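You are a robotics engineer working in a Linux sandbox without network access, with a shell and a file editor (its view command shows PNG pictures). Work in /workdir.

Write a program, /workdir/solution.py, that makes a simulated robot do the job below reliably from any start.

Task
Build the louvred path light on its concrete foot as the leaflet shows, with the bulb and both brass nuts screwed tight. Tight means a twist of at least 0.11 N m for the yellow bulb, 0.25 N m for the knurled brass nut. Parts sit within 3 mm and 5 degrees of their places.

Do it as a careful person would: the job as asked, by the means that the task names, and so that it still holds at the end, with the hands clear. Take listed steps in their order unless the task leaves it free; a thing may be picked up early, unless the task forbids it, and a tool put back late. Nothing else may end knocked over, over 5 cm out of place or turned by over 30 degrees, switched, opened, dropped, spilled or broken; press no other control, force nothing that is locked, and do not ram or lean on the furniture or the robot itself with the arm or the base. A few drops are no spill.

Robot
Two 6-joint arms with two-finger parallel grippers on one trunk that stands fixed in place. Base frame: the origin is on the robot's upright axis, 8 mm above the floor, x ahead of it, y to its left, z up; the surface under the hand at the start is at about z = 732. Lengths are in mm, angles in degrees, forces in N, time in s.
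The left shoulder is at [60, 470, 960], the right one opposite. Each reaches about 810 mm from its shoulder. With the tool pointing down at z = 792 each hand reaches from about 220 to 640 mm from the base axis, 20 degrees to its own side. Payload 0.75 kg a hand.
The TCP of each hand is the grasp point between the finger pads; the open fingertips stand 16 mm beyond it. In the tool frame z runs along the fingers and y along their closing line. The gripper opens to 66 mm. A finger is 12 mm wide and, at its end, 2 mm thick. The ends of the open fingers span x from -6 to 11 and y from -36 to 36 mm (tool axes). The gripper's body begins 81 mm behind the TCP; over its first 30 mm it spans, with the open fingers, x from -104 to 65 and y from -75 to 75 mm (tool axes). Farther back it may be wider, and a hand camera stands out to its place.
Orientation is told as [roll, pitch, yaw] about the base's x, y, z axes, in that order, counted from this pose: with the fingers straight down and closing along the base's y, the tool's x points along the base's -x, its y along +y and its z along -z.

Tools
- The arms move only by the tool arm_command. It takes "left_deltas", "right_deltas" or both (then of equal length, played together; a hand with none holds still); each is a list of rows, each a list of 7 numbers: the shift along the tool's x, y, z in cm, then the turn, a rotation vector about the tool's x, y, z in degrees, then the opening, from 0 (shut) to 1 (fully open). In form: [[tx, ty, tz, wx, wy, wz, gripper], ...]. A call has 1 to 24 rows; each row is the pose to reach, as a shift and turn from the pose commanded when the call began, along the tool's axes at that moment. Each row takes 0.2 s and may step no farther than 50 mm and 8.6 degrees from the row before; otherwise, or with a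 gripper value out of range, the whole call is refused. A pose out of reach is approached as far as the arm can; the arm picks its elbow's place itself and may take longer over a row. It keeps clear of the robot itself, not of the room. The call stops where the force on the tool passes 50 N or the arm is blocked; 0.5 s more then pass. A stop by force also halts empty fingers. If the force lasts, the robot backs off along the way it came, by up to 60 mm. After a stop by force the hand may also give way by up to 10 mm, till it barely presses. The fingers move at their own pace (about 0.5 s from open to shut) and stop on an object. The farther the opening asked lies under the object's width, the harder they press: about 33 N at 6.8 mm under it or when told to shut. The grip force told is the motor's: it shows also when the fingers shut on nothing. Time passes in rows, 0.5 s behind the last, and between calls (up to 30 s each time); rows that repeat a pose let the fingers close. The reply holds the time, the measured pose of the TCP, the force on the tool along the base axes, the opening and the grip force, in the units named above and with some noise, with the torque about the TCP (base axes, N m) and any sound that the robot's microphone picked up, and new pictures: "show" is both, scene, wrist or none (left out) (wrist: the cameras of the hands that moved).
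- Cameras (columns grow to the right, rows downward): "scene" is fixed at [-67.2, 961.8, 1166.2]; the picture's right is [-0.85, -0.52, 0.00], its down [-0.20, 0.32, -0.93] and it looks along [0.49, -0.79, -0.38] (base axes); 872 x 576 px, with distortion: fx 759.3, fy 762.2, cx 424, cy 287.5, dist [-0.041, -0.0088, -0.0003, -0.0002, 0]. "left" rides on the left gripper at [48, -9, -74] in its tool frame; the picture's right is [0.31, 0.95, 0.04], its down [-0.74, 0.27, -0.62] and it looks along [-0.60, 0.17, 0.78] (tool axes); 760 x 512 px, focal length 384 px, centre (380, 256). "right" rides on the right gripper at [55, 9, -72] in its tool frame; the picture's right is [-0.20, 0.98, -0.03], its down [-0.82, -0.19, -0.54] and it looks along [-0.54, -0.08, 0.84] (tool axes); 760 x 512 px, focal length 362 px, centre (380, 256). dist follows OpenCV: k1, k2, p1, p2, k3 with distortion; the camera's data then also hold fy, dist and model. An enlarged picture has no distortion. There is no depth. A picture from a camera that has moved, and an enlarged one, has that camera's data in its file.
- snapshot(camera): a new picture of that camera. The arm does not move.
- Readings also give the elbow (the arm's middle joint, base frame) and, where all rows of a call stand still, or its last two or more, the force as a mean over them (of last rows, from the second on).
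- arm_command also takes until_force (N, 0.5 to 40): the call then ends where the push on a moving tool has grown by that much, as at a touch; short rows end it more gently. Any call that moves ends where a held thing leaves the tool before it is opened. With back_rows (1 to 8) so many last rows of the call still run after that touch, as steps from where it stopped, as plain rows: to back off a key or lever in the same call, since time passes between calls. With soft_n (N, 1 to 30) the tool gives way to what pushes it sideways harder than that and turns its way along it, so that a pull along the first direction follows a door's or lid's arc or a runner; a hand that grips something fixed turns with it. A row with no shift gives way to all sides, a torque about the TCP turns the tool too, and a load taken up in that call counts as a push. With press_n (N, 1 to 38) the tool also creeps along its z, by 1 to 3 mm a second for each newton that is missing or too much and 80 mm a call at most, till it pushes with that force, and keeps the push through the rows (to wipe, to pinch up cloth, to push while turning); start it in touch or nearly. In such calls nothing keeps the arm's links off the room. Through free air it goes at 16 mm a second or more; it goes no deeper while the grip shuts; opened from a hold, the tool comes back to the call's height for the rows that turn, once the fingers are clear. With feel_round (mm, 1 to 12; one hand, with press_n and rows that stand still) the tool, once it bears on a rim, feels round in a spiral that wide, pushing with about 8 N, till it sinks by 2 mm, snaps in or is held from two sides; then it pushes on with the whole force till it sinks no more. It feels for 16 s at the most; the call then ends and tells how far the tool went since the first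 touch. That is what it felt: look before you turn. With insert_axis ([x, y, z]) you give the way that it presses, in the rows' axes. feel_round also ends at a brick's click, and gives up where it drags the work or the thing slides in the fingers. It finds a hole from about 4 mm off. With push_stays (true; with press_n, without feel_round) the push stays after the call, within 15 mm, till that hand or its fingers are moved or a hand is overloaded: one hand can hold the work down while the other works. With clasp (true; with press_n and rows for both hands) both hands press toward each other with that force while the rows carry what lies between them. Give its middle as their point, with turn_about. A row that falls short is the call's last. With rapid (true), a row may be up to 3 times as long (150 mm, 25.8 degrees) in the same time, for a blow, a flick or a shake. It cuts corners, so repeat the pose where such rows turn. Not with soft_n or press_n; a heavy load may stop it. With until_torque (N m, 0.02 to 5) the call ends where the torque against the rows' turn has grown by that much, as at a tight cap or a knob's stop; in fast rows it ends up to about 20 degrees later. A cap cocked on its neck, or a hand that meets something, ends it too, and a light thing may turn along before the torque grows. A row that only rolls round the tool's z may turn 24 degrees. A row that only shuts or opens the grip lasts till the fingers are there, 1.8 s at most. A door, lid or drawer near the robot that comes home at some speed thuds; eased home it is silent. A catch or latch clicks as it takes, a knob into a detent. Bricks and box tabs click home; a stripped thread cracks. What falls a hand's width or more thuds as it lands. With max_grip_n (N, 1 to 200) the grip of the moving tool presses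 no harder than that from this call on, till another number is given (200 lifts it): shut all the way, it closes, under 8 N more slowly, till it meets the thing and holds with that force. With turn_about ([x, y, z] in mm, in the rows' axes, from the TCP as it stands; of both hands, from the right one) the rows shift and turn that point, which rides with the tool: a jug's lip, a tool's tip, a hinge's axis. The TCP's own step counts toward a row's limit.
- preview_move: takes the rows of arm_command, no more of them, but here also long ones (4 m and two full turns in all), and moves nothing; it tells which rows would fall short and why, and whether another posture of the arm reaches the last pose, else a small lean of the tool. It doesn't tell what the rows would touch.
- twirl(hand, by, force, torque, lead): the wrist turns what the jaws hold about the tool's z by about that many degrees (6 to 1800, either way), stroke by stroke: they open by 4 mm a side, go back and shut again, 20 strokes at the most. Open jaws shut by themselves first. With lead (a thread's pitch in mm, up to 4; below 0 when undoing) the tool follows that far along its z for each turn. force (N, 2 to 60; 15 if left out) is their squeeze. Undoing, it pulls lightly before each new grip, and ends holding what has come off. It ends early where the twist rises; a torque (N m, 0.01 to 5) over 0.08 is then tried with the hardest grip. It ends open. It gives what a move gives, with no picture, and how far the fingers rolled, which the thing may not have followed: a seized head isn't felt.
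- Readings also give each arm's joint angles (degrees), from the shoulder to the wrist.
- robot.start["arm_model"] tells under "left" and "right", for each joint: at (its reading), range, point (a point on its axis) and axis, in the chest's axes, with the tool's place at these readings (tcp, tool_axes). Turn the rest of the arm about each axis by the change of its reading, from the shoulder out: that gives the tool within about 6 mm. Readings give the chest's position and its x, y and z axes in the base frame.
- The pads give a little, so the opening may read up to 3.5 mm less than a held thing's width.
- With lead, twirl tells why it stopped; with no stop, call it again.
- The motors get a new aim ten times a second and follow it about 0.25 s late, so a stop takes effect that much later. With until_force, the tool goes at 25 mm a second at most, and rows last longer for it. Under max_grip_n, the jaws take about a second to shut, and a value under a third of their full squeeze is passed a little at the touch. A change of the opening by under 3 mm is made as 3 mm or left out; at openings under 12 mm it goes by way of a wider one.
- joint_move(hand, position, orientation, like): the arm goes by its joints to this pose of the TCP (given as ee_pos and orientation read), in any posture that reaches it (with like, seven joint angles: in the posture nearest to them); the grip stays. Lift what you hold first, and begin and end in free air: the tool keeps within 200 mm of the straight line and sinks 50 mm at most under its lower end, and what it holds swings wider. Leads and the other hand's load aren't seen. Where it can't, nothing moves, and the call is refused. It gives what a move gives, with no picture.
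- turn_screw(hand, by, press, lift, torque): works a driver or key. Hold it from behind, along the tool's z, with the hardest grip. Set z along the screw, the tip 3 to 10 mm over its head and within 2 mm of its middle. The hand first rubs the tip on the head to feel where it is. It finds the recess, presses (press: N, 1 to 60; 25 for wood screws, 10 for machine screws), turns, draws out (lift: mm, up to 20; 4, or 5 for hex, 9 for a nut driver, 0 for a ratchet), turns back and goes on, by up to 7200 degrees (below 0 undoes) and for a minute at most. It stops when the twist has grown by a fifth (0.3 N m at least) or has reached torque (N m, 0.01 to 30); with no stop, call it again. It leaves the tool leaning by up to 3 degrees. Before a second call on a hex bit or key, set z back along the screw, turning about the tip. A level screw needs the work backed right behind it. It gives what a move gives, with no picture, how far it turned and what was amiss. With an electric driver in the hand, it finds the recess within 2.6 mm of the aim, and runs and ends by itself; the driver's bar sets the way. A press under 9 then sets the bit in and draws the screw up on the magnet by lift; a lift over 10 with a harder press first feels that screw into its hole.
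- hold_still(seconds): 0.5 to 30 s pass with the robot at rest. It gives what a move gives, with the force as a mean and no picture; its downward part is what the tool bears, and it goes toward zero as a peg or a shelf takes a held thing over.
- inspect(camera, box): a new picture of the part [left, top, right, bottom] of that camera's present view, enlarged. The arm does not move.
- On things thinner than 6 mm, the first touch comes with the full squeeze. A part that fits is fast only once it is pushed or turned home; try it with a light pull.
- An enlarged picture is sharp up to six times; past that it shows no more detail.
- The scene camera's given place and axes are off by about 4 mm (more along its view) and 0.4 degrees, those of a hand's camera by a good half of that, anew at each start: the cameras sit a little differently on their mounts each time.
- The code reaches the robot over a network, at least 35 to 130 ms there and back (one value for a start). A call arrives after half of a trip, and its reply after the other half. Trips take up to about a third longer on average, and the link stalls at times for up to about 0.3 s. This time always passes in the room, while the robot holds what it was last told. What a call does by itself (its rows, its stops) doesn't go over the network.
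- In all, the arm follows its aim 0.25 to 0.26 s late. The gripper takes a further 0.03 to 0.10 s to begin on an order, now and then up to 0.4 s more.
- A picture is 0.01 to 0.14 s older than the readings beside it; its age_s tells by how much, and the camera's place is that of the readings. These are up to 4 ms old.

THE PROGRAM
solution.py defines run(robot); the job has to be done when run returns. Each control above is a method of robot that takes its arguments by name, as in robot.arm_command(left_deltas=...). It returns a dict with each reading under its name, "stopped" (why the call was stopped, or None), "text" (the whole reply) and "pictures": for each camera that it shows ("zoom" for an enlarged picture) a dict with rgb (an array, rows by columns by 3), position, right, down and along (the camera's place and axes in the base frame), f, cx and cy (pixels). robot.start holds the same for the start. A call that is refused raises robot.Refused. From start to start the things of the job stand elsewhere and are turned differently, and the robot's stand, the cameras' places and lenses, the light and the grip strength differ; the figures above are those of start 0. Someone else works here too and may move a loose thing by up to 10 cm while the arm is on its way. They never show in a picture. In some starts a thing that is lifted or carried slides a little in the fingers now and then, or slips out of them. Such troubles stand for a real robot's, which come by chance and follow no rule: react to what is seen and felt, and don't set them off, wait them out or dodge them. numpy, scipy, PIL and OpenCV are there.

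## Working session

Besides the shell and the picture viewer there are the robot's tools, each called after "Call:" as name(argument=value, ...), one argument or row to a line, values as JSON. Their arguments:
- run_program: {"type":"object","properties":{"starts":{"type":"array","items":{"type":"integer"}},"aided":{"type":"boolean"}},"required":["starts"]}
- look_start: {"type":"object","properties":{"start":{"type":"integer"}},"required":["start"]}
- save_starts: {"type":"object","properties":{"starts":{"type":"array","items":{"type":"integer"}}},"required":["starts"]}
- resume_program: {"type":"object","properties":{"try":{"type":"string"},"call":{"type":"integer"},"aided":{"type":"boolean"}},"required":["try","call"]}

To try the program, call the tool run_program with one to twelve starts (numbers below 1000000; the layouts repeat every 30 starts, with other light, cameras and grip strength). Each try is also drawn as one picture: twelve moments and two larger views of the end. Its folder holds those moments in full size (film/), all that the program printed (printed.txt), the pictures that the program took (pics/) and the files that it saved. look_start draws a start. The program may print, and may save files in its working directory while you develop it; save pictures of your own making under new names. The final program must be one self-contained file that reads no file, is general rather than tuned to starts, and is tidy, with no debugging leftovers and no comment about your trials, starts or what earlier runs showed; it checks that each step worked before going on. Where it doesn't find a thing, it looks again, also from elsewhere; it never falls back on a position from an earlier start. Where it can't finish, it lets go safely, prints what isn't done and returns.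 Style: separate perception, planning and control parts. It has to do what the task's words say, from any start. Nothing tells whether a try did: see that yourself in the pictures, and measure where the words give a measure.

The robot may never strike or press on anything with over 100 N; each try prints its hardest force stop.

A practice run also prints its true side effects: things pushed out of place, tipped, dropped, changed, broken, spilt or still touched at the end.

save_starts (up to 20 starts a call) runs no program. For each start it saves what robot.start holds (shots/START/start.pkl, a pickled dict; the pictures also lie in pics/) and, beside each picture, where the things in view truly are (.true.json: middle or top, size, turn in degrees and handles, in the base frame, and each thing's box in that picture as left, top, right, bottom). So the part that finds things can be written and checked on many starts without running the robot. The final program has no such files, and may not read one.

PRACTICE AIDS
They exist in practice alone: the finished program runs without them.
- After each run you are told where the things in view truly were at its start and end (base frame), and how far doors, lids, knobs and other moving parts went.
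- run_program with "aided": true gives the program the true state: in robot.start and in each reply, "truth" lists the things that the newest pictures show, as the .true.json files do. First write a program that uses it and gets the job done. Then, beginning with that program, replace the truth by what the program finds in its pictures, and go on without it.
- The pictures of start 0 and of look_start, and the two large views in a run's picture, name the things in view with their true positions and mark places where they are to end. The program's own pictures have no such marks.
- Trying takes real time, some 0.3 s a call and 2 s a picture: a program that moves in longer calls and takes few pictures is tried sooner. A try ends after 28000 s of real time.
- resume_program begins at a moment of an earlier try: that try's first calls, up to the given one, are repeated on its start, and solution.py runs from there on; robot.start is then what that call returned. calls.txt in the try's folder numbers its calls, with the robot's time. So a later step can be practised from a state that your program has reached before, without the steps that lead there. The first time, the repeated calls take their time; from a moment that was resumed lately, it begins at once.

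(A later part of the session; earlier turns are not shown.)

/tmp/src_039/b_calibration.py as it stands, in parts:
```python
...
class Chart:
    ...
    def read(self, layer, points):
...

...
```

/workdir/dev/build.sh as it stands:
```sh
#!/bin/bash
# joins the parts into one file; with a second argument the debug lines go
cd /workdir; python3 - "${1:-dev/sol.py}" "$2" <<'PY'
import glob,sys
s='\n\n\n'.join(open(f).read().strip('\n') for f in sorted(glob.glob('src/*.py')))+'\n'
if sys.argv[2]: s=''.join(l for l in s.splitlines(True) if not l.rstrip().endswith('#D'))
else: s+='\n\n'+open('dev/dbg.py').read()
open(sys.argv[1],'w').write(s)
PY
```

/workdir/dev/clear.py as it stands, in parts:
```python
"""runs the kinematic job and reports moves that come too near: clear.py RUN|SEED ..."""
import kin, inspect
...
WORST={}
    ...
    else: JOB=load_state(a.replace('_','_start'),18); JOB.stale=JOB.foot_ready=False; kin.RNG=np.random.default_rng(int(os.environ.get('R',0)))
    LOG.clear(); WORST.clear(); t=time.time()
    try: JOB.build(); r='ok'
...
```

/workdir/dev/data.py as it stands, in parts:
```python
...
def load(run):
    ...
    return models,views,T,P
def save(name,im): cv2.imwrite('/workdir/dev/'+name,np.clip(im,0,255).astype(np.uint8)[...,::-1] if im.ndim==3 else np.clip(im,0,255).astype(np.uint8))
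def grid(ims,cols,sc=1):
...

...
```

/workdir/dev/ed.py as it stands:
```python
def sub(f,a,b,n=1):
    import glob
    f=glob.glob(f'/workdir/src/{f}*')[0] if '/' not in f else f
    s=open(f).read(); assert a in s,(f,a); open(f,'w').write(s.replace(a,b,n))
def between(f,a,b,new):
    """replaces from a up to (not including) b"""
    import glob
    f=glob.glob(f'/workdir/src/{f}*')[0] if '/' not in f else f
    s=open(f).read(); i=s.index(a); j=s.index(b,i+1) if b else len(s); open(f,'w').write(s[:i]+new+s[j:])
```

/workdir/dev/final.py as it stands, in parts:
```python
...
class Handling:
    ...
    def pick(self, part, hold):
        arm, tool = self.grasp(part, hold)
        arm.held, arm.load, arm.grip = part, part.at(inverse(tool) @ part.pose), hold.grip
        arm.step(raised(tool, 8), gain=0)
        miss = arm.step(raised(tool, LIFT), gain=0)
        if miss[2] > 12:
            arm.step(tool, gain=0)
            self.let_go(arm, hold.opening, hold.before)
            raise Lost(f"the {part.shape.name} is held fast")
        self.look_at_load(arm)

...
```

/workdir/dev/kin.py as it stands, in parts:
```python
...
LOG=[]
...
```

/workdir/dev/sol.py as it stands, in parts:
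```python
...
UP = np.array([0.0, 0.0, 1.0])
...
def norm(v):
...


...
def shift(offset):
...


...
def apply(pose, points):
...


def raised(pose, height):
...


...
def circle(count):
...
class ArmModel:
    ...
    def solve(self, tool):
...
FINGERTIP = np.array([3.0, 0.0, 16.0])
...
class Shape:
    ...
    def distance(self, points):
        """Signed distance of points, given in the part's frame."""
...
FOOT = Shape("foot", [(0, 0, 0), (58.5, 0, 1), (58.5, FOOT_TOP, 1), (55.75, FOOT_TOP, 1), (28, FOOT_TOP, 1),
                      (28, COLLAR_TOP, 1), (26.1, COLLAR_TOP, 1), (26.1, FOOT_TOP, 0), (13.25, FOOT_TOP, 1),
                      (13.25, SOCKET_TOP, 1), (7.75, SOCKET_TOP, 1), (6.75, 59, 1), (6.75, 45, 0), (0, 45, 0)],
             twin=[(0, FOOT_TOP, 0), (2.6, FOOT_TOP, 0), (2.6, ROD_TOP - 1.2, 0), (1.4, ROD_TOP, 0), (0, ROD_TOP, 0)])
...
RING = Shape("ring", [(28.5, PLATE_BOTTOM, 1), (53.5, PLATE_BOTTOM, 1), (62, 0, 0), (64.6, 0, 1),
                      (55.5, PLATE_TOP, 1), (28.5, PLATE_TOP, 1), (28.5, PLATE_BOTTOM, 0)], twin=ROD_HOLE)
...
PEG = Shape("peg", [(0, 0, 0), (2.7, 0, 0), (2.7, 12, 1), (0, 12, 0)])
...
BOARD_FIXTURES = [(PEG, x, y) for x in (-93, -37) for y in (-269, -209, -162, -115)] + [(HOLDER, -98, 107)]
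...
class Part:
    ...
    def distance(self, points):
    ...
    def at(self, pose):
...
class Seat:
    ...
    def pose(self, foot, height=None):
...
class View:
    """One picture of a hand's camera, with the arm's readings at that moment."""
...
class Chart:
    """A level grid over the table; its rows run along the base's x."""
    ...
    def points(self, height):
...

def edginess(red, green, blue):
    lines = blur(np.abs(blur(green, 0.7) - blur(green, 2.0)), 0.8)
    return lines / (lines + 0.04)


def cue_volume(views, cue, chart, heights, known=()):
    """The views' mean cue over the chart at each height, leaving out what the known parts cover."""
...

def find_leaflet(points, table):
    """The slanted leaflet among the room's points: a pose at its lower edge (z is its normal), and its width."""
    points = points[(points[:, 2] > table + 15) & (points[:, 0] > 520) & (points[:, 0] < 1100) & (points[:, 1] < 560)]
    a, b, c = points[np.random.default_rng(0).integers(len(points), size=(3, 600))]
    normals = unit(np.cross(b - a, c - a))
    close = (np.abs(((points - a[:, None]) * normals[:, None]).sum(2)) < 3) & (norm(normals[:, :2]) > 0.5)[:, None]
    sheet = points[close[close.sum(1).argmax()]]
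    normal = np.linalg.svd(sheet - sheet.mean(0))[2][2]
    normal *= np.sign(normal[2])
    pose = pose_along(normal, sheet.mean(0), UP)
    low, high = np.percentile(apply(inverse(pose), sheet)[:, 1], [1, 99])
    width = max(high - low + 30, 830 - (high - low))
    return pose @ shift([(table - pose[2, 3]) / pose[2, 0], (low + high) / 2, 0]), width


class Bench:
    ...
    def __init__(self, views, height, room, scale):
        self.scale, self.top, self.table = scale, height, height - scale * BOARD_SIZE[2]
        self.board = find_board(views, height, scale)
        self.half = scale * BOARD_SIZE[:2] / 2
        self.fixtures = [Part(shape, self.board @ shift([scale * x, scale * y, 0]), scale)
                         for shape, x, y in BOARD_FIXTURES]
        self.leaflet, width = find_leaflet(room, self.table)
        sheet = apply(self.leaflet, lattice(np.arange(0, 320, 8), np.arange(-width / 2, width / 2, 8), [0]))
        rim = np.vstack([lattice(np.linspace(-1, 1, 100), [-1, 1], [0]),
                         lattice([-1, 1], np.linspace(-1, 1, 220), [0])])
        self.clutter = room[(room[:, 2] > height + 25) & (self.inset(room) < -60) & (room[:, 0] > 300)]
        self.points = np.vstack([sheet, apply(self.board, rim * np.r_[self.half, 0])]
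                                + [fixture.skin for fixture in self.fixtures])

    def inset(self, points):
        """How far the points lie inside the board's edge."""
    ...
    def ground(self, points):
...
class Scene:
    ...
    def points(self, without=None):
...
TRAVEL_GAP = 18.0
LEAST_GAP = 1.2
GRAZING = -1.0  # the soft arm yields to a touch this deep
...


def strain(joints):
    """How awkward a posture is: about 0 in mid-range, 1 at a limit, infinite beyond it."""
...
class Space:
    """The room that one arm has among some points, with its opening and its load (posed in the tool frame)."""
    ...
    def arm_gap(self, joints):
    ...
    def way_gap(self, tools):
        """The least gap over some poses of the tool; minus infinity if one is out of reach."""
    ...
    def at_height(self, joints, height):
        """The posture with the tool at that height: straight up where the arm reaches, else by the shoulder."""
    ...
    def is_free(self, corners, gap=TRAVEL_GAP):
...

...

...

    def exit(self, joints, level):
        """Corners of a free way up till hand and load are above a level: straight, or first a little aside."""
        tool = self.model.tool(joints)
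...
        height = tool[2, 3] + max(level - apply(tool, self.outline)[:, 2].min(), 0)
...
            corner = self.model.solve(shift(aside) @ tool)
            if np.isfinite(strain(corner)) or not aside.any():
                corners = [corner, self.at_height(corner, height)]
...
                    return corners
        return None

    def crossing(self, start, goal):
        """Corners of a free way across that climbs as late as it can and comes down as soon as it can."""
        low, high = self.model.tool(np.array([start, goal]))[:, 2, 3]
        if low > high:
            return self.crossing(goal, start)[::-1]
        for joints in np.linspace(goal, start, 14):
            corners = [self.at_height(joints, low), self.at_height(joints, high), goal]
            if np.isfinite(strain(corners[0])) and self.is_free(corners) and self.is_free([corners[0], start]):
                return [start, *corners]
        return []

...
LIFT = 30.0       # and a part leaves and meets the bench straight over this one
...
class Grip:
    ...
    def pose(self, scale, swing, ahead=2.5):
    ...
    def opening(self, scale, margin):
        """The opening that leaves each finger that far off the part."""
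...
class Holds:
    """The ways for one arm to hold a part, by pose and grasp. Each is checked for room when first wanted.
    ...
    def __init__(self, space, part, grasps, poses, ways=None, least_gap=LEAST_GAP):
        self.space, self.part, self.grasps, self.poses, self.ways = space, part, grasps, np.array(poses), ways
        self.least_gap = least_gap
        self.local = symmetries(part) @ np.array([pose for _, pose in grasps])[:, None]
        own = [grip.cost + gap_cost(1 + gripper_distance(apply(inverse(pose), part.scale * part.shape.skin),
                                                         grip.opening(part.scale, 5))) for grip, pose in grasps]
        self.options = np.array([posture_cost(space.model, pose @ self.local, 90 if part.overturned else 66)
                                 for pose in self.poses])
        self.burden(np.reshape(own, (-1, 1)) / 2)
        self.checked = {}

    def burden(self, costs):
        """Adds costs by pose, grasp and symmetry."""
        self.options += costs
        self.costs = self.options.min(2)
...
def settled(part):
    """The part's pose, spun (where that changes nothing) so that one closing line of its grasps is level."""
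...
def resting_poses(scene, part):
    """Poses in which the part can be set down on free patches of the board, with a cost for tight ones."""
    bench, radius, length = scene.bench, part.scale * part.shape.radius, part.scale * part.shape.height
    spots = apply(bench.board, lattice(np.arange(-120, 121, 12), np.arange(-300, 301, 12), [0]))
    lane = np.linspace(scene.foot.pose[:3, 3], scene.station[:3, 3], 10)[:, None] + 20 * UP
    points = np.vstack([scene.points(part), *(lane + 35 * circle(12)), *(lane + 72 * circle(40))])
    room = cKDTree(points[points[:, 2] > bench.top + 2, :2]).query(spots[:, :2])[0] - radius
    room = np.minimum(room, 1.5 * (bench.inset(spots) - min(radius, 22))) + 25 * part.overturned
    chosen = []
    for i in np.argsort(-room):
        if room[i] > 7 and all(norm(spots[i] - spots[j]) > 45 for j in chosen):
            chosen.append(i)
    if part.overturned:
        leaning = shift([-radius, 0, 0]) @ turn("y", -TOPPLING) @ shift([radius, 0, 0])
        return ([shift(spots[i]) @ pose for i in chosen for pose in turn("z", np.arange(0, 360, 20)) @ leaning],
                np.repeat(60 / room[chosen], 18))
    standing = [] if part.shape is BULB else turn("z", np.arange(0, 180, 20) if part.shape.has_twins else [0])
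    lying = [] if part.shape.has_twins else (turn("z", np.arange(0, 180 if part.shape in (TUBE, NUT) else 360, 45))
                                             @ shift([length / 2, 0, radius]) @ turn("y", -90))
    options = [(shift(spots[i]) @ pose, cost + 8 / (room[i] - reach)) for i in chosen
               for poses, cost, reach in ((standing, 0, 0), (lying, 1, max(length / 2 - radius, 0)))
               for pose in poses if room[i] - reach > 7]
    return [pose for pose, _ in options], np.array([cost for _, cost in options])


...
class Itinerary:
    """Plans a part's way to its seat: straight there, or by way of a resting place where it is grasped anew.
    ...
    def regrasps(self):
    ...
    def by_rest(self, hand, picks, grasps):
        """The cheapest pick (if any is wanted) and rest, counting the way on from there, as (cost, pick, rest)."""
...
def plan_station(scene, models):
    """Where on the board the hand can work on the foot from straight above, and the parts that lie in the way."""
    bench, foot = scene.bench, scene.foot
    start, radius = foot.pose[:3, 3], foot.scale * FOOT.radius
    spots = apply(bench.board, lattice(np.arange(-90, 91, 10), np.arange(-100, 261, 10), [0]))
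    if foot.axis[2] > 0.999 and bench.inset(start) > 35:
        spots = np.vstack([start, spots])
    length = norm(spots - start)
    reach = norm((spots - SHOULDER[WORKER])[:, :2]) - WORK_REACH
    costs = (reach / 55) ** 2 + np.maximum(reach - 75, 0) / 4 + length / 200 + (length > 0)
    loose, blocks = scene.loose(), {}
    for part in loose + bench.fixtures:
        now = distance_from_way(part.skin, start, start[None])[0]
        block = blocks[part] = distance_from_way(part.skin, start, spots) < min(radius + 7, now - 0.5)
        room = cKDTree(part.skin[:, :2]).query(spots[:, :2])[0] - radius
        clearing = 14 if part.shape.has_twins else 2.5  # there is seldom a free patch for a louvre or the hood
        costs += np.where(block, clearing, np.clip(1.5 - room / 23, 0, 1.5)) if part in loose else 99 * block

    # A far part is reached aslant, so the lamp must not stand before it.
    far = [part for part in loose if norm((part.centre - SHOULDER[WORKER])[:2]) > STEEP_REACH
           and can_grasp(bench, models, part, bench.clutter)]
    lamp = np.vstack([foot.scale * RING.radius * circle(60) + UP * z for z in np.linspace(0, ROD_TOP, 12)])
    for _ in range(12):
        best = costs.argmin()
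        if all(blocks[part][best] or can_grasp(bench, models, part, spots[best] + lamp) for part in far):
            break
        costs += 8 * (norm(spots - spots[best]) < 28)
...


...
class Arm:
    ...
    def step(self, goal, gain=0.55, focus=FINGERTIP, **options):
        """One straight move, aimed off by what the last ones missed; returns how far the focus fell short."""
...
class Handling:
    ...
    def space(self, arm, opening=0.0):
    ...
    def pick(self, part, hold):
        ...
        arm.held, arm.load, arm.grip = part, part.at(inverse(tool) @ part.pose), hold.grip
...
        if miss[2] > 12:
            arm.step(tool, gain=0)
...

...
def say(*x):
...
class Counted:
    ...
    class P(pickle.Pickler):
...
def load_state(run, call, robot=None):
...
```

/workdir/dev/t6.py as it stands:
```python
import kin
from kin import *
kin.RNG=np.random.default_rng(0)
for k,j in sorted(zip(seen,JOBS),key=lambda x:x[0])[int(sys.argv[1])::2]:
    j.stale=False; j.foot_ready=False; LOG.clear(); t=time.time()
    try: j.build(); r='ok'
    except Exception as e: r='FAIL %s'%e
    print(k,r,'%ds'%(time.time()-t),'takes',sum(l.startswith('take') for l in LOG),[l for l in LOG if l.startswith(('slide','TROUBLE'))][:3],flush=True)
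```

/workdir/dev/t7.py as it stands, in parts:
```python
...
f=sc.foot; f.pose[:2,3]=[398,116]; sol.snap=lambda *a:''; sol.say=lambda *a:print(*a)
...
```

```bash
cd /workdir && export OMP_NUM_THREADS=1 && cp -r src /tmp/src_061 && cat > /tmp/e.py <<'EOF'
import sys; sys.path.insert(0,'/workdir/dev')
from ed import *
sub('e_','''GRAZING = -1.0  # the soft arm yields to a touch this deep
''','''GRAZING = -1.0  # the soft arm yields to a touch this deep
ASIDES = np.vstack([np.zeros(3), 20 * circle(8), 50 * circle(8)])
''')
between('e_','    def exit(self','    def crossing','''    def lift(self, tool, height):
        """Poses by which a load leaves the bench: just off it, aside if something overhangs it, and up."""
        def merit(aside):
            way = np.vstack([np.linspace(0, aside, 8), np.linspace(aside, aside + 2 * height * UP, 16)])
            return min(self.way_gap(shift(way) @ start), 4) - 1.5 * aside.any() - norm(aside) / 100

        start = raised(tool, 8)
        aside = max(ASIDES, key=merit)
        return [start] + [shift(aside) @ start] * int(aside.any()) + [shift(aside + height * UP) @ tool]

    def exit(self, joints, level):
        """Corners of a free way up till hand and load are above a level: straight, or first a little aside."""
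        tool = self.model.tool(joints)
        present_gap = min(self.arm_gap(joints) - 1, TRAVEL_GAP / 3)
        height = tool[2, 3] + max(level - apply(tool, self.outline)[:, 2].min(), 0)
        for gap, aside in itertools.product(sorted({present_gap, TRAVEL_GAP / 3}, reverse=True), ASIDES):
            corner = self.model.solve(shift(aside) @ tool)
            if np.isfinite(strain(corner)) or not aside.any():
                corners = [corner, self.at_height(corner, height)]
                if self.is_free(corners, gap) and self.is_free([joints, corner], present_gap):
                    return corners
        return None

''')
sub('h_','''        arm.step(raised(tool, 8), gain=0)
        miss = arm.step(raised(tool, LIFT), gain=0)
        say('  lifted', miss)  #D
''','''        for pose in self.space(arm).lift(tool, LIFT):
            miss = arm.step(pose, gain=0)
        say('  lifted', miss, (pose - tool)[:3, 3])  #D
''')
EOF
python3 /tmp/e.py && dev/build.sh && cd dev && cat >> t7.py <<'EOF'
print()
sp=Space(m,sc.bench,sc.points(tube),15,load); T0=raised(T,-30)
t=time.time(); L=sp.lift(T0,30); print([(p-T0)[:3,3] for p in L],time.time()-t)
for a in ASIDES[:9]:
    way=np.vstack([np.linspace(0,a,8),np.linspace(a,a+60*UP,16)]); print(a,np.array([sp.gap(x) for x in shift(way)@raised(T0,8)]))
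print([ (m.tool(c)-T)[:3,3] for c in sp.exit(m.solve(T),900)])
EOF
python3 t7.py
```

```text
  foot [-5.37  3.33 -0.  ] [0.26 0.28 1.29] 0.6143293241283053 0.46011016845703123 0.6692003618265833  
foot [392.9  119.04 829.84] tube [334.93 146.49 775.2 ] 64.13901094086255
tcp [308.64 162.81 832.07] z [ 0.43 -0.25 -0.87] x [-0.75  0.43 -0.5 ] [('foot', np.float64(30.2)), ('ring', np.float64(18.7)), ('ring', np.float64(24.2))]
tcp [328.59 150.2  821.41] z [ 0.43 -0.24 -0.87] x [-0.75  0.43 -0.5 ] [('foot', np.float64(9.3)), ('ring', np.float64(-2.1)), ('ring', np.float64(3.0))]
tube seen [333.27 147.39 775.74] 0.8340889711365997 66.0277054379736
-30 2.6 -1.8 | -20 0.9 -1.8 | -10 -0.8 -1.8 | 0 -2.1 -2.1 | 10 0.6 -2.0 | 20 -0.4 -2.0 | 30 -2.1 -2.1 | 40 -0.4 -2.0 | 50 3.9 -2.0 | 60 8.9 -1.5 | 70 17.6 1.8 | 
[array([0., 0., 8.]), array([ 0.,  0., 30.])] 0.06311988830566406
[0. 0. 0.] [-1.76 -1.76 -1.76 -1.76 -1.76 -1.76 -1.76 -1.76 -1.76 -1.76 -1.76 -1.76 -1.51 -2.11 -2.01 -2.01 -2.01 -2.01 -2.01 -2.01 -1.76 -2.08 -2.01 -2.01]
[18.48  7.65  0.  ] [-1.76 -1.26 -1.76 -2.78 -4.94 -4.86 -6.02 -6.07 -6.07 -4.83 -5.34 -6.81 -6.52 -6.42 -6.86 -6.28 -5.84 -4.8  -4.92 -4.69 -4.46 -4.23 -3.74 -2.37]
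[ 7.65 18.48  0.  ] [-1.76 -1.51 -1.01 -0.75  0.    0.5   1.26  2.01  2.01  2.26  2.12  1.45  0.77 -2.01 -2.01 -2.01 -2.01 -2.01 -2.01 -2.01 -0.75 -2.01 -2.01 -2.01]
[-7.65 18.48  0.  ] [-1.76  0.75  2.52  4.78  6.96  6.96  6.96  6.96  6.96  9.56 10.37  9.49  8.11  8.05  8.05  8.05  8.05  8.3   8.3   8.3   8.3   8.3   8.3   8.3 ]
[-18.48   7.65   0.  ] [-1.76  1.26  4.02  6.79  6.96  6.96  6.96  6.96  6.96 10.96 14.96 13.32 12.35 12.31 12.32 12.33 12.34 12.35 12.36 12.37 12.47 12.48 12.49 12.5 ]
[-18.48  -7.65   0.  ] [-1.76  0.5   2.26  4.53  6.79  6.96  6.96  6.96  6.96 10.96 11.63  8.86  7.36  7.29  7.29  7.29  7.29  7.29  7.29  7.29  7.55  7.55  7.55  7.55]
[ -7.65 -18.48   0.  ] [-1.76 -1.51 -1.51 -1.51 -0.75 -0.75 -1.03 -1.09 -1.09 -1.76 -1.9  -2.57 -1.34 -2.01 -2.01 -2.01 -2.01 -2.01 -2.01 -2.44 -1.76 -2.01 -2.01 -2.01]
[  7.65 -18.48   0.  ] [-1.76 -1.51 -3.18 -5.4  -5.32 -5.55 -6.34 -7.12 -7.12 -6.49 -5.59 -7.04 -8.18 -7.69 -7.41 -6.65 -7.14 -6.23 -5.61 -4.91 -4.82 -4.89 -3.95 -4.06]
[18.48 -7.65  0.  ] [-1.76 -2.01 -3.81 -4.65 -5.5  -6.21 -6.74 -7.11 -7.11 -6.46 -6.2  -7.77 -8.6  -7.9  -7.61 -7.93 -6.73 -6.53 -6.33 -6.12 -5.39 -4.93 -4.62 -4.26]
[array([-19.13,  46.19,   0.  ]), array([-19.13,  46.19, 110.14])]
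```

```bash
cd /workdir/dev && export OMP_NUM_THREADS=1 && cat > /tmp/t8.py <<'EOF'
exec(open('/workdir/dev/t7.py').read().split("print()\n")[0])
print()
print('top',sc.bench.top,'FOOT r',FOOT.radius,'RING r',RING.radius,f.scale,[(s.shape.name,s.height) for s in S])
for dz in (-40,-30,-22,-10,0):
    L=load.at(raised(T,dz)@load.pose); print(dz,L.centre,[(p.shape.name,round(L.distance(p.skin).min(),1)) for p in sc.parts+sc.bench.fixtures if p is not tube and L.distance(p.skin).min()<12])
print(BOARD_FIXTURES and [(s.name,x,y) for s,x,y in BOARD_FIXTURES], PEG.height, PEG.radius)
EOF
PYTHONPATH=. python3 /tmp/t8.py | tail -8; sed -n 708,726p ../runs/062_start27/calls.txt | cut -c1-200
```

```text
708 851.4 s arm_command
709 851.4 s inspect
710 854.3 s arm_command
711 854.3 s inspect
712 869.1 s arm_command
713 871.9 s arm_command
714 875.1 s arm_command
715 876.3 s arm_command
716 878.5 s arm_command
717 880.7 s arm_command
718 882.7 s arm_command
719 885.0 s arm_command
720 887.2 s arm_command
721 889.4 s arm_command
722 891.2 s arm_command
723 893.4 s arm_command
724 895.0 s arm_command
725 897.0 s arm_command
726 899.2 s arm_commandTraceback (most recent call last):
  File "/tmp/t8.py", line 1, in <module>
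    exec(open('/workdir/dev/t7.py').read().split("print()\n")[0])
    ~~~~^^^^^^^^^^^^^^^^^^^^^^^^^^^^^^^^^^^^^^^^^^^^^^^^^^^^^^^^^
  File "<string>", line 1, in <module>
  File "/workdir/dev/data.py", line 2, in <module>
    import sol
  File "/workdir/dev/sol.py", line 11, in <module>
    import cv2
ModuleNotFoundError: No module named 'cv2'
```

```bash
cd /workdir/dev && export OMP_NUM_THREADS=1 && cp /tmp/t8.py t8.py && python3 t8.py | tail -8
```

```text
-30 2.6 -1.8 | -20 0.9 -1.8 | -10 -0.8 -1.8 | 0 -2.1 -2.1 | 10 0.6 -2.0 | 20 -0.4 -2.0 | 30 -2.1 -2.1 | 40 -0.4 -2.0 | 50 3.9 -2.0 | 60 8.9 -1.5 | 70 17.6 1.8 | 
top 760.8973327780336 FOOT r 58.5 RING r 64.6 1.0061323333537808 [('bulb', 45.0), ('jar', 37.5), ('tube', 37.5), ('tube', 37.5), ('ring', np.float64(51.7)), ('tube', np.float64(68.5)), ('tube', np.float64(68.5)), ('ring', np.float64(82.7)), ('tube', np.float64(99.5))]
-40 [333.88 146.21 764.07] [('foot', np.float64(-1.8))]
-30 [333.88 146.21 774.07] [('foot', np.float64(-1.8))]
-22 [333.88 146.21 782.07] [('foot', np.float64(-1.8))]
-10 [333.88 146.21 794.07] [('foot', np.float64(-1.8)), ('ring', np.float64(5.0))]
0 [333.88 146.21 804.07] [('foot', np.float64(-1.5)), ('ring', np.float64(-2.0))]
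[('peg', -93, -269), ('peg', -93, -209), ('peg', -93, -162), ('peg', -93, -115), ('peg', -37, -269), ('peg', -37, -209), ('peg', -37, -162), ('peg', -37, -115), ('holder', -98, 107)] 12.0 2.7
```

```bash
cd /workdir && export OMP_NUM_THREADS=1 && cat > /tmp/e.py <<'EOF'
import sys; sys.path.insert(0,'/workdir/dev')
from ed import *
sub('e_','''ASIDES = np.vstack([np.zeros(3), 20 * circle(8), 50 * circle(8)])
''','''SIDESTEPS = np.vstack([np.zeros(3), 20 * circle(8)])
''')
between('e_','    def lift(self','    def crossing','''    def lift(self, tool, height):
        """Poses by which a load leaves the bench: just off it, aside if something is close or overhangs it, and up."""
        def merit(aside):
            way = np.vstack([np.linspace(aside / 4, aside, 6), np.linspace(aside, aside + 2 * height * UP, 16)])
            return min(self.way_gap(shift(way) @ start), 4) - 2 * aside.any()

        start = raised(tool, 8)
        aside = max(SIDESTEPS, key=merit)
        return [start] + [shift(aside) @ start] * int(aside.any()) + [shift(aside + height * UP) @ tool]

    def exit(self, joints, level):
        """Corners of a free way up till hand and load are above a level: straight, or first a little aside."""
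        tool = self.model.tool(joints)
        present_gap = min(self.arm_gap(joints) - 1, TRAVEL_GAP / 3)
        height = tool[2, 3] + max(level - apply(tool, self.outline)[:, 2].min(), 0)
        gaps = sorted({present_gap, TRAVEL_GAP / 3}, reverse=True)
        for gap, aside in itertools.product(gaps, [*SIDESTEPS, *2.5 * SIDESTEPS[1:]]):
            corner = self.model.solve(shift(aside) @ tool)
            if np.isfinite(strain(corner)) or not aside.any():
                corners = [corner, self.at_height(corner, height)]
                if self.is_free(corners, gap) and self.is_free([joints, corner], present_gap):
                    return corners
        return None

''')
EOF
python3 /tmp/e.py && dev/build.sh && cd dev && sed -i 's/ASIDES\[:9\]/SIDESTEPS[:0]/' t7.py && python3 t7.py | tail -3; cat data.py | head -50; cat mk18.py
```

```text
-30 2.6 -1.8 | -20 0.9 -1.8 | -10 -0.8 -1.8 | 0 -2.1 -2.1 | 10 0.6 -2.0 | 20 -0.4 -2.0 | 30 -2.1 -2.1 | 40 -0.4 -2.0 | 50 3.9 -2.0 | 60 8.9 -1.5 | 70 17.6 1.8 | 
[array([0., 0., 8.]), array([-18.48,   7.65,   8.  ]), array([-18.48,   7.65,  30.  ])] 0.27379822731018066
[array([-19.13,  46.19,   0.  ]), array([-19.13,  46.19, 110.14])]
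import pickle, json, glob, time, os, sys
import sol
from sol import *
np.set_printoptions(precision=2,suppress=True,linewidth=170)
def load(run):
    st,log=pickle.load(open(f'/workdir/runs/{run}/log.pkl','rb'))
    models={}
    for h in HANDS:
        B=np.mean([inverse(forward(h,read_joints(e['r'],h)))@told_camera(e['pic']) for e in log if e['h']==h],0); B[:3,:3]=nearest_rotation(B[:3,:3])
        models[h]=ArmModel(h,B)
    views=[View(e['pic'],models[e['h']],e['r'][e['h']+'_width']) for e in log]
    T={}
    for r in [st]+[e['r'] for e in log]:
        for t in r.get('truth',[]):
            if 'size' in t: T[(t['name'],tuple(t['centre']))]=t
    return models,views,list(T.values()),st
def loadcal(run):
    models,views,T,st=load(run)
    E,P=pickle.load(open(f'/workdir/runs/{run}/cal.pkl','rb'))
    for h in HANDS: models[h].errors=E[h]
    for v in views: v.refresh(); v.mask_fingers()
    return models,views,T,P
def save(name,im): cv2.imwrite('/workdir/dev/'+name,np.clip(im,0,255).astype(np.uint8)[...,::-1] if im.ndim==3 else np.clip(im,0,255).astype(np.uint8))
def grid(ims,cols,sc=1):
    ims=[cv2.resize(i,None,fx=sc,fy=sc,interpolation=cv2.INTER_AREA) for i in ims]
    while len(ims)%cols: ims.append(ims[0]*0)
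    return np.vstack([np.hstack(ims[i:i+cols]) for i in range(0,len(ims),cols)])

def draw(v,parts,others=(),crop=None,size=380,gamma=0.75,dots=True):
    """crop round the first part, contour in red"""
    p=crop or parts[0]; c=v.project(p.centre); l=apply(inverse(v.pose),p.centre); r=1.1*v.focal*p.size*norm(l)/l[2]**2; k=size/2/r
    A=np.array([[k,0,size/2-k*c[0]],[0,k,size/2-k*c[1]]]); im=cv2.warpAffine((255*(v.rgb/255.)**gamma).astype(np.uint8),A,(size,size),flags=cv2.INTER_CUBIC)
    for q in parts if dots else ():
        for u in v.project(visible_contour(q,v,[o for o in others if o is not q])[0])*k+A[:,2]:
            u=u.round().astype(int)
            if 0<=u[0]<size and 0<=u[1]<size: im[u[1],u[0]]=(255,0,0); im[u[1],u[0]-1]=(255,0,0)
    return im
def orbit():
    V=pickle.load(open('/workdir/runs/009_start0/views.pkl','rb')); out=[]
    for v,f in zip(V,sorted(glob.glob('/workdir/runs/009_start0/pics/*zoom.json'))):
        j=json.load(open(f)); j['rgb']=v[3].rgb; out.append((v[0],View(j,v[3].model,66)))
    return out
def loadparts(run):
    S={s.name:s for s in (FOOT,JAR,RING,HOOD,TUBE,NUT,BULB)}
    return [Part(S[n],p,s) for n,p,s in pickle.load(open(f'/workdir/runs/{run}/parts.pkl','rb'))]
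RUNS=['008_start0']+[f'007_start{s}' for s in (2,3,4,6,7,12,13,15,19)]
def light(run):
    E,P=pickle.load(open(f'/workdir/runs/{run}/cal.pkl','rb')); bench,br=pickle.load(open(f'/workdir/runs/{run}/bench.pkl','rb'))
    M={h:ArmModel(h,br[h]) for h in HANDS}
    for h in HANDS: M[h].errors=E[h]
"""state18.pkl for a try of the final build, from its survey pictures"""
from data import *
import re
for run in sys.argv[1:]:
    d='/workdir/runs/'+run; job=load_state('060_start72',18); views=[]
    def pic(f):
        j=json.load(open(f[:-3]+'json')); j['rgb']=cv2.imread(f)[...,::-1]; return j
    for h,a in job.arms.items():
        fs=sorted(glob.glob(f'{d}/pics/*_{h}.png'),key=lambda f:int(re.findall(r'(\d+)_'+h,f)[0]))
        fs=[f for f in fs if not f.endswith(f'000_{h}.png')][:16]; P=[pic(f) for f in fs]
        # the bracket from the commanded postures
        B=np.mean([inverse(forward(h,np.array(q,float)))@told_camera(p) for q,p in zip(SURVEY[h],P)],0); B[:3,:3]=nearest_rotation(B[:3,:3])
        a.model=job.models[h]=ArmModel(h,B); a.lens=P[0]; views+=[View(p,a.model,66) for p in P]
    sol.survey=lambda *a:views; Arm.jump=lambda *a:None; sol.say=lambda *a:None
    job.scene=first_look(None,job.arms,survey_postures(0)); job.hands=Handling(job.arms,job.scene)
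    os.chdir(d); sol.DBG['calls']=18; mark(job); print(run,len(job.scene.parts),job.scene.foot.centre,flush=True)
```

```bash
cd /workdir/dev && export OMP_NUM_THREADS=1 && cat > t9.py <<'EOF'
from data import *
sol.say=lambda *a:None
def views_of(run,job):
    st,log=pickle.load(open(glob.glob(f'/workdir/runs/{run}*/log.pkl')[0],'rb'))
    V=[View(e['pic'],job.models[e['h']],e['r'][e['h']+'_width']) for e in log]
    return V
def colour(k):
    return lambda r,g,b:(r,g,b)[k]
if __name__=='__main__':
  ims=[]
  for run in sys.argv[1:]:
    job=load_state(run,18); V=views_of(run,job); b=job.scene.bench; ch=Chart(4)
    L=np.dstack([cue_volume(V,colour(k),ch,[b.table])[0] for k in range(3)])
    im=np.exp(L)-8; im=255*(np.clip(im,0,255)/255)**.7
    pts=ch.points(b.table); ins=b.inset(pts); ring=(ins<-30)&(ins>-120)
    print(run,np.median(L[ring],0),np.median((L[...,1]-L[...,0])[ring]),np.median((L[...,1]-L[...,2])[ring]))
    g=cue_volume(V,lambda r,g,b:np.float32(g-np.maximum(r,b)>0.06),ch,[b.table])[0]
    ims+=[im[::-1,::-1],np.dstack([g*255]*3)[::-1,::-1]]
  save('m.png',grid(ims,2,2))
EOF
python3 t9.py 065_start29 065_start25 060_start72 060_start79
```

```text
065_start29 [4.59 4.72 4.63] 0.1761446 0.111813545
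065_start25 [4.68 4.87 4.74] 0.21636295 0.13926315
060_start72 [4.4  4.56 4.34] 0.16158152 0.23366547
060_start79 [4.74 4.92 4.76] 0.20401621 0.19017172
```

View /workdir/dev/m.png

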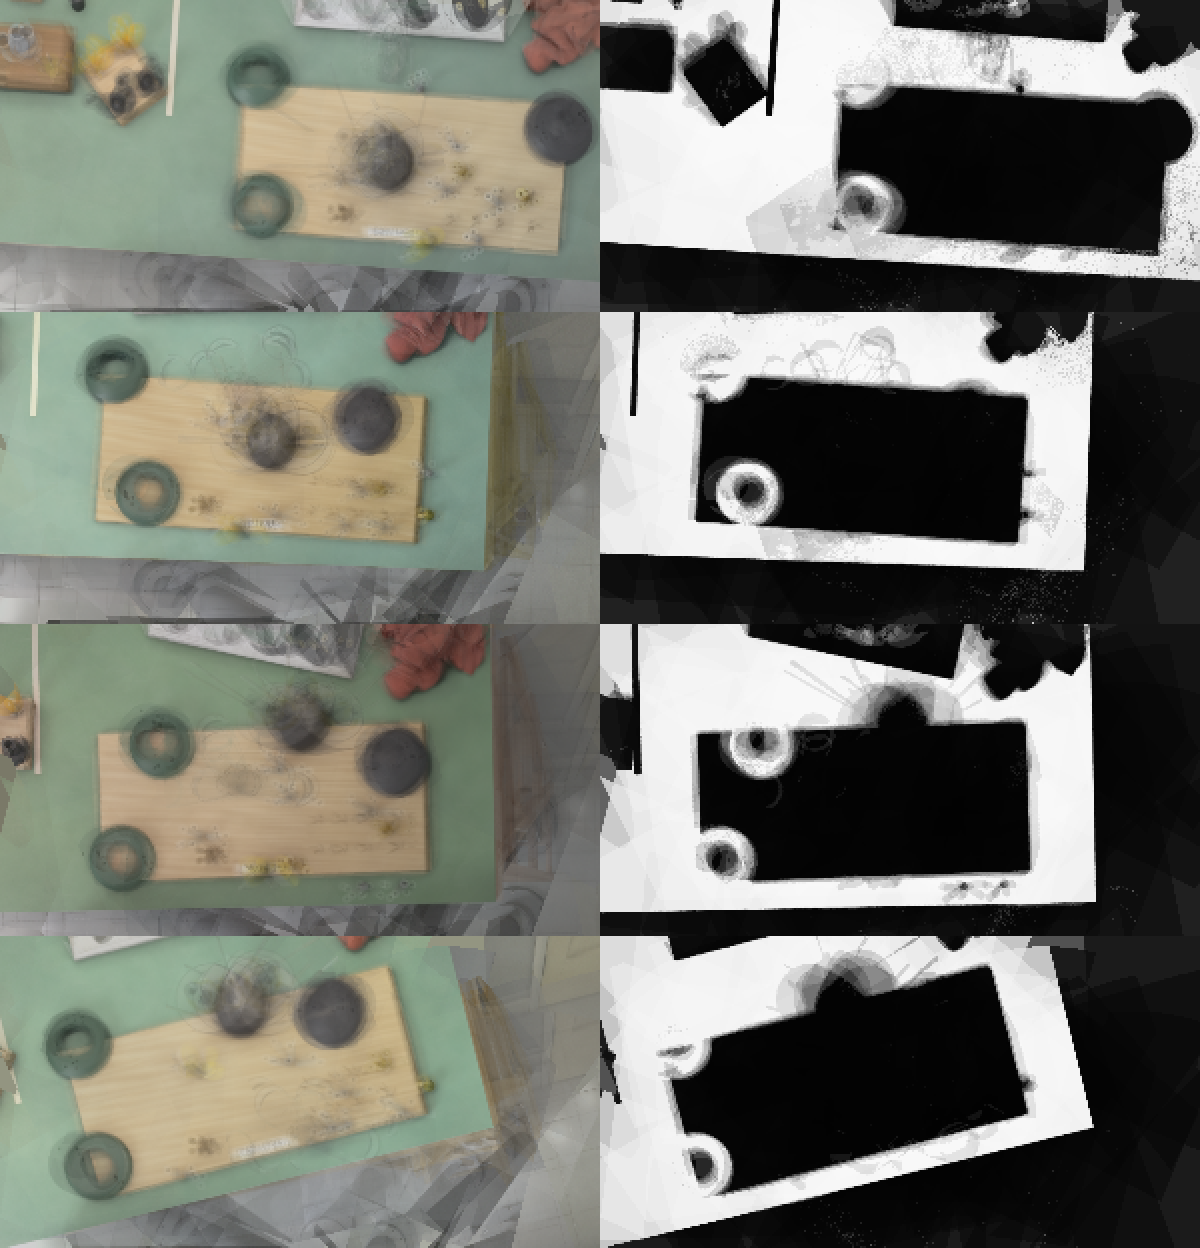

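```bash
cd /workdir && export OMP_NUM_THREADS=1 && cat > /tmp/e.py <<'EOF'
import sys; sys.path.insert(0,'/workdir/dev')
from ed import *
sub('d_','''def edginess(''','''def greenness(red, green, blue):
    return green - red


def edginess(''')
sub('d_','''def find_leaflet(''','''def find_bare_table(views, bench):
    """Spots on the table near the board, and how far the table is bare around each."""
    chart = Chart(4)
    spots, green = chart.points(bench.table), cue_volume(views, greenness, chart, [bench.table])[0]
    bare = green > np.median(green[np.abs(bench.inset(spots) + 35) < 15]) / 2
    radii = chart.step * ndimage.distance_transform_edt(np.pad(bare, 1))[1:-1, 1:-1]
    wide = (radii > RING.radius) & (bench.inset(spots) > -130)
    return spots[wide], radii[wide]


def find_leaflet(''')
sub('d_','''        self.leaflet, width = find_leaflet(room, self.table)
''','''        self.bare_spots, self.bare_radii = find_bare_table(views, self)
        self.leaflet, width = find_leaflet(room, self.table)
''')
sub('f_','''on free patches of the board, with a cost''','''on free patches of the bench, with a cost''')
sub('f_','''    chosen = []
    for i in np.argsort(-room):''','''    if part.shape.has_twins:  # the board is often too crowded for a louvre or the hood
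        bare = np.minimum(cKDTree(points[:, :2]).query(bench.bare_spots[:, :2])[0], bench.bare_radii)
        spots, room = np.vstack([spots, bench.bare_spots]), np.r_[room, bare - radius]
    chosen = []
    for i in np.argsort(-room):''')
sub('f_','''  # there is seldom a free patch for a louvre or the hood''','''  # a louvre or the hood is awkward to clear away''')
EOF
python3 /tmp/e.py && echo "Bench.bare_spots, Bench.bare_radii = np.zeros((0, 3)), np.zeros(0)" >> dev/dbg.py && dev/build.sh && cd dev && python3 - <<'EOF'
s=open('clear.py').read()
s=s.replace("    LOG.clear(); WORST.clear()","""    if not a.isdigit() and glob.glob(f"/workdir/runs/{a.replace('_','_start')}/log.pkl"):
        import t9; sol.say=kin._say; b=JOB.scene.bench; b.bare_spots,b.bare_radii=find_bare_table(t9.views_of(a.replace('_','_start'),JOB),b); print(len(b.bare_spots),b.bare_radii.max(initial=0))
    LOG.clear(); WORST.clear()""")
open('clear.py','w').write(s)
EOF
(python3 clear.py 065_29 > a.txt 2>&1 &  python3 clear.py 062_27 061_21 > b.txt 2>&1; wait); cat a.txt b.txt; cat /tmp/kin065_29.txt | cut -c1-150
```

```text
1285 121.6552506059644
065_29 FAIL the ring cannot be grasped 417s takes 1 [464. -69.] {} ['the ring cannot be grasped']
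062_27 ok 47s takes 17 [397. 116.] {} []
061_21 ok 38s takes 16 [420. 162.] {} []
station [-42.2 237.8  -0.2] ['ring', 'tube']
take tube [428.4  22.6 772.2] 0.4 left False
station [-42.2 237.8  -0.2] ['ring']
TROUBLE the ring cannot be grasped
station [-42.2 237.8  -0.2] ['ring']
TROUBLE the ring cannot be grasped
station [-42.2 237.8  -0.2] ['ring']
TROUBLE the ring cannot be grasped
station [-42.2 237.8  -0.2] ['ring']
TROUBLE the ring cannot be grasped
station [-42.2 237.8  -0.2] ['ring']
TROUBLE the ring cannot be grasped
station [-42.2 237.8  -0.2] ['ring']
TROUBLE the ring cannot be grasped
station [-42.2 237.8  -0.2] ['ring']
TROUBLE the ring cannot be grasped
station [-42.2 237.8  -0.2] ['ring']
TROUBLE the ring cannot be grasped
station [-42.2 237.8  -0.2] ['ring']
TROUBLE the ring cannot be grasped
station [-42.2 237.8  -0.2] ['ring']
TROUBLE the ring cannot be grasped
```

```bash
cd /workdir/dev && export OMP_NUM_THREADS=1 && cat > t8.py <<'EOF'
from t9 import *
job=load_state('065_start29',18); sc=job.scene; b=sc.bench; b.bare_spots,b.bare_radii=find_bare_table(views_of('065_start29',job),b)
sc.station,way=plan_station(sc,job.models); ring=way[0]; print(ring.centre,ring.axis,b.inset(ring.centre),b.top,b.table)
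it=Itinerary(sc,job.models,ring,None); P,c=it.rests
print(np.array([p[:3,3] for p in P[::9]]),c[::9])
picks=Holds(it.spaces['left'],ring,it.grasps,[settled(ring)])
print(np.isfinite(picks.costs).sum(),picks.costs.min())
t=time.time(); r=it.by_rest('left',picks,it.grasps); print(r[0],time.time()-t, r[1] and (r[1].cost,r[1].grip,r[2].cost,r[2].pose[:3,3]))
print(len(picks.checked),[round(h.cost,1) for h in picks.checked.values()][:40]); print(len(it.regrasps.checked),it.regrasps.costs.min())
EOF
python3 t8.py
```

```text
[380.8  184.62 766.29] [0. 0. 1.] 49.14222424182094 758.1069319409704 746.9657432807703
[[ 406.    360.    746.97]
 [ 454.    352.    746.97]
 [ 374.    328.    746.97]
 [ 490.    324.    746.97]
 [ 422.    316.    746.97]
 [ 550.87 -269.4   758.11]] [0.14 0.18 0.29 0.39 0.64 0.7 ]
399 0.21406869397687198
inf 7.770597457885742 None
267 [np.float64(0.2), np.float64(0.2), np.float64(0.2), np.float64(0.3), np.float64(inf), np.float64(0.2), np.float64(0.2), np.float64(inf), np.float64(0.3), np.float64(inf), np.float64(0.3), np.float64(inf), np.float64(0.2), np.float64(inf), np.float64(inf), np.float64(inf), np.float64(0.3), np.float64(inf), np.float64(0.3), np.float64(0.3), np.float64(0.3), np.float64(0.3), np.float64(inf), np.float64(0.3), np.float64(inf), np.float64(inf), np.float64(0.3), np.float64(inf), np.float64(0.3), np.float64(inf), np.float64(inf), np.float64(0.3), np.float64(0.3), np.float64(inf), np.float64(0.3), np.float64(inf), np.float64(0.3), np.float64(0.3), np.float64(inf), np.float64(0.3)]
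521 0.2084373841059005
```

```bash
cd /workdir && export OMP_NUM_THREADS=1 && grep -n "FINGERTIP\|^FINGER_PIECES" -A1 src/a_*.py | head -30; grep -n "^def apply" -A4 src/a_geometry.py; grep -n "^def shift" -A6 src/a_geometry.py; cat > /tmp/e.py <<'EOF'
import sys; sys.path.insert(0,'/workdir/dev')
from ed import *
sub('f_','''        self.burden(np.reshape(own, (-1, 1)) / 2)
''','''        self.burden(np.reshape(own, (-1, 1)) / 2)
        spans = np.array([[[0, grip.opening(part.scale, 3.2) / 2, 0]] for grip, _ in grasps])
        for side in (-1, 1):
            tips = np.array([apply(pose, (self.local @ shift(FINGERTIP + side * spans))[..., :3, 3]) for pose in poses])
            self.burden(np.where(tips[..., 2] < space.bench.ground(tips) + least_gap, np.inf, 0))
''')
EOF
python3 /tmp/e.py && dev/build.sh && cd dev && python3 t8.py | tail -4
```

```text
src/a_shapes.py:13:FINGERTIP = np.array([3.0, 0.0, 16.0])
src/a_shapes.py:14:FINGER_PIECES = [  # y counts from the finger's own tip outward
src/a_shapes.py-15-    slab_corners([(16.3, -2, 8.2, -0.2, 2.6), (-35, -20.3, 18.6, 4.8, 24.5), (-40, -22.5, 21, 5.3, 24.5)]),
78:def apply(pose, points):
79-    return np.asarray(points, float) @ pose[:3, :3].T + pose[:3, 3]
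80-
81-
82-def raised(pose, height):
52:def shift(offset):
53-    offset = np.asarray(offset, float)
54-    pose = np.tile(np.eye(4), offset.shape[:-1] + (1, 1))
55-    pose[..., :3, 3] = offset
56-    return pose
57-
58-
249 0.21406869397687198
3.2906670685318655 0.7898151874542236 (np.float64(0.625781944023686), Grip(height=13.0, width=46.2, depth=12.0, swings=(0, 20), offset=0.0, lean=0.0, spreads=True, cost=0.8), np.float64(0.8203804494818198), array([454.  , 352.  , 746.97]))
1 [np.float64(0.6)]
1 0.6379689689741079
```

```bash
cd /workdir/dev && export OMP_NUM_THREADS=1 && (timeout 560 python3 clear.py 065_29 065_25 062_26 061_22 > a.txt 2>&1 &  timeout 560 python3 t6.py 0 > b.txt 2>&1; wait); cat a.txt; cut -c1-170 b.txt; cat /tmp/kin065_29.txt | cut -c1-150
```

```text
1285 121.6552506059644
065_29 ok 69s takes 25 [422. 168.] {} []
859 96.0
065_25 ok 35s takes 15 [469. 246.] {} []
062_26 ok 46s takes 17 [402. 104.] {} []
061_22 ok 55s takes 19 [404. 153.] {'move/pick:': 0.4, 'close_in/pick:': -0.8} []
0 ok 33s takes 17 []
2 ok 47s takes 18 ['slide left [415.9 101.7 750.3] [-0.1  0.1  0. ]']
4 ok 28s takes 15 []
6 ok 25s takes 13 []
8 ok 32s takes 17 ['slide left [403.4 172.8 744.8] [-0.1  0.1  0. ]']
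10 ok 20s takes 14 []
12 ok 27s takes 15 ['slide left [440.9 227.6 749.8] [  0.4 -10.4   0.2]']
14 ok 45s takes 14 ['slide left [383.9 160.5 756.5] [-0.   0.1  0. ]']
16 ok 28s takes 16 ['slide left [473.9 312.3 758.5] [-0.   0.1  0. ]']
18 ok 42s takes 19 ['slide left [425.6 130.1 743. ] [ 0.  0. -0.]']
station [-42.2 237.8  -0.2] ['ring', 'tube']
take tube [428.4  22.6 772.2] 0.4 left False
station [-42.2 237.8  -0.2] ['ring']
take ring [380.8 184.6 766.3] 0.7 left False
station [-42.2 237.8  -0.2] []
slide left [421.6 168.1 758.1] [ 0.4  0.  -0. ]
station [0. 0. 0.] []
take bulb [ 310.5 -144.6  775.3] 0.4 right False
take bulb [382.4 -89.8 774.6] 1.0 left True
take tube [ 613.9 -130.9  761. ] 0.8 right False
take jar [665.9 -74.5 773. ] 2.2 right False
take jar [ 417.5 -104.2  784.3] 1.1 left True
take tube [533.2 188.8 772. ] 0.5 left True
take tube [348.9 -51.5 772. ] 0.5 left True
station [0. 0. 0.] []
take ring [454.  352.  755.2] 0.6 left True
take tube [ 408.2 -188.3  772.1] 0.2 right False
take tube [360.  -64.3 772. ] 0.5 left True
take tube [ 494.4 -206.4  772. ] 0.2 right False
take tube [360.  -64.3 772. ] 0.5 left True
station [0. 0. 0.] []
take ring [632.2 193.  761.8] 0.6 left True
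take tube [ 314.6 -252.4  772.1] 0.2 right False
take tube [360.  -64.3 772. ] 0.5 left True
take tube [ 385.  -289.6  772.3] 0.2 right False
take tube [360.  -64.3 772. ] 0.5 left True
station [0. 0. 0.] []
take hood [ 528.7 -411.5  778.2] 0.2 right False
take hood [ 369.6 -101.   780.3] 0.8 left True
take nut [ 444.1 -220.5  765.5] 0.2 right False
take nut [360.  -64.3 765.5] 0.7 left True
take nut [ 394.6 -342.3  765.6] 0.2 right False
take nut [360.  -64.3 765.5] 0.7 left True
```

```bash
cd /workdir && export OMP_NUM_THREADS=1 && dev/use && cd dev && (timeout 900 python3 t6.py 1 > b.txt 2>&1 &) ; cat /workdir/solution.py
```

```text
import sys; sys.path.insert(0,'/workdir/dev')
import sol
def run(robot): sol.run(robot)
```

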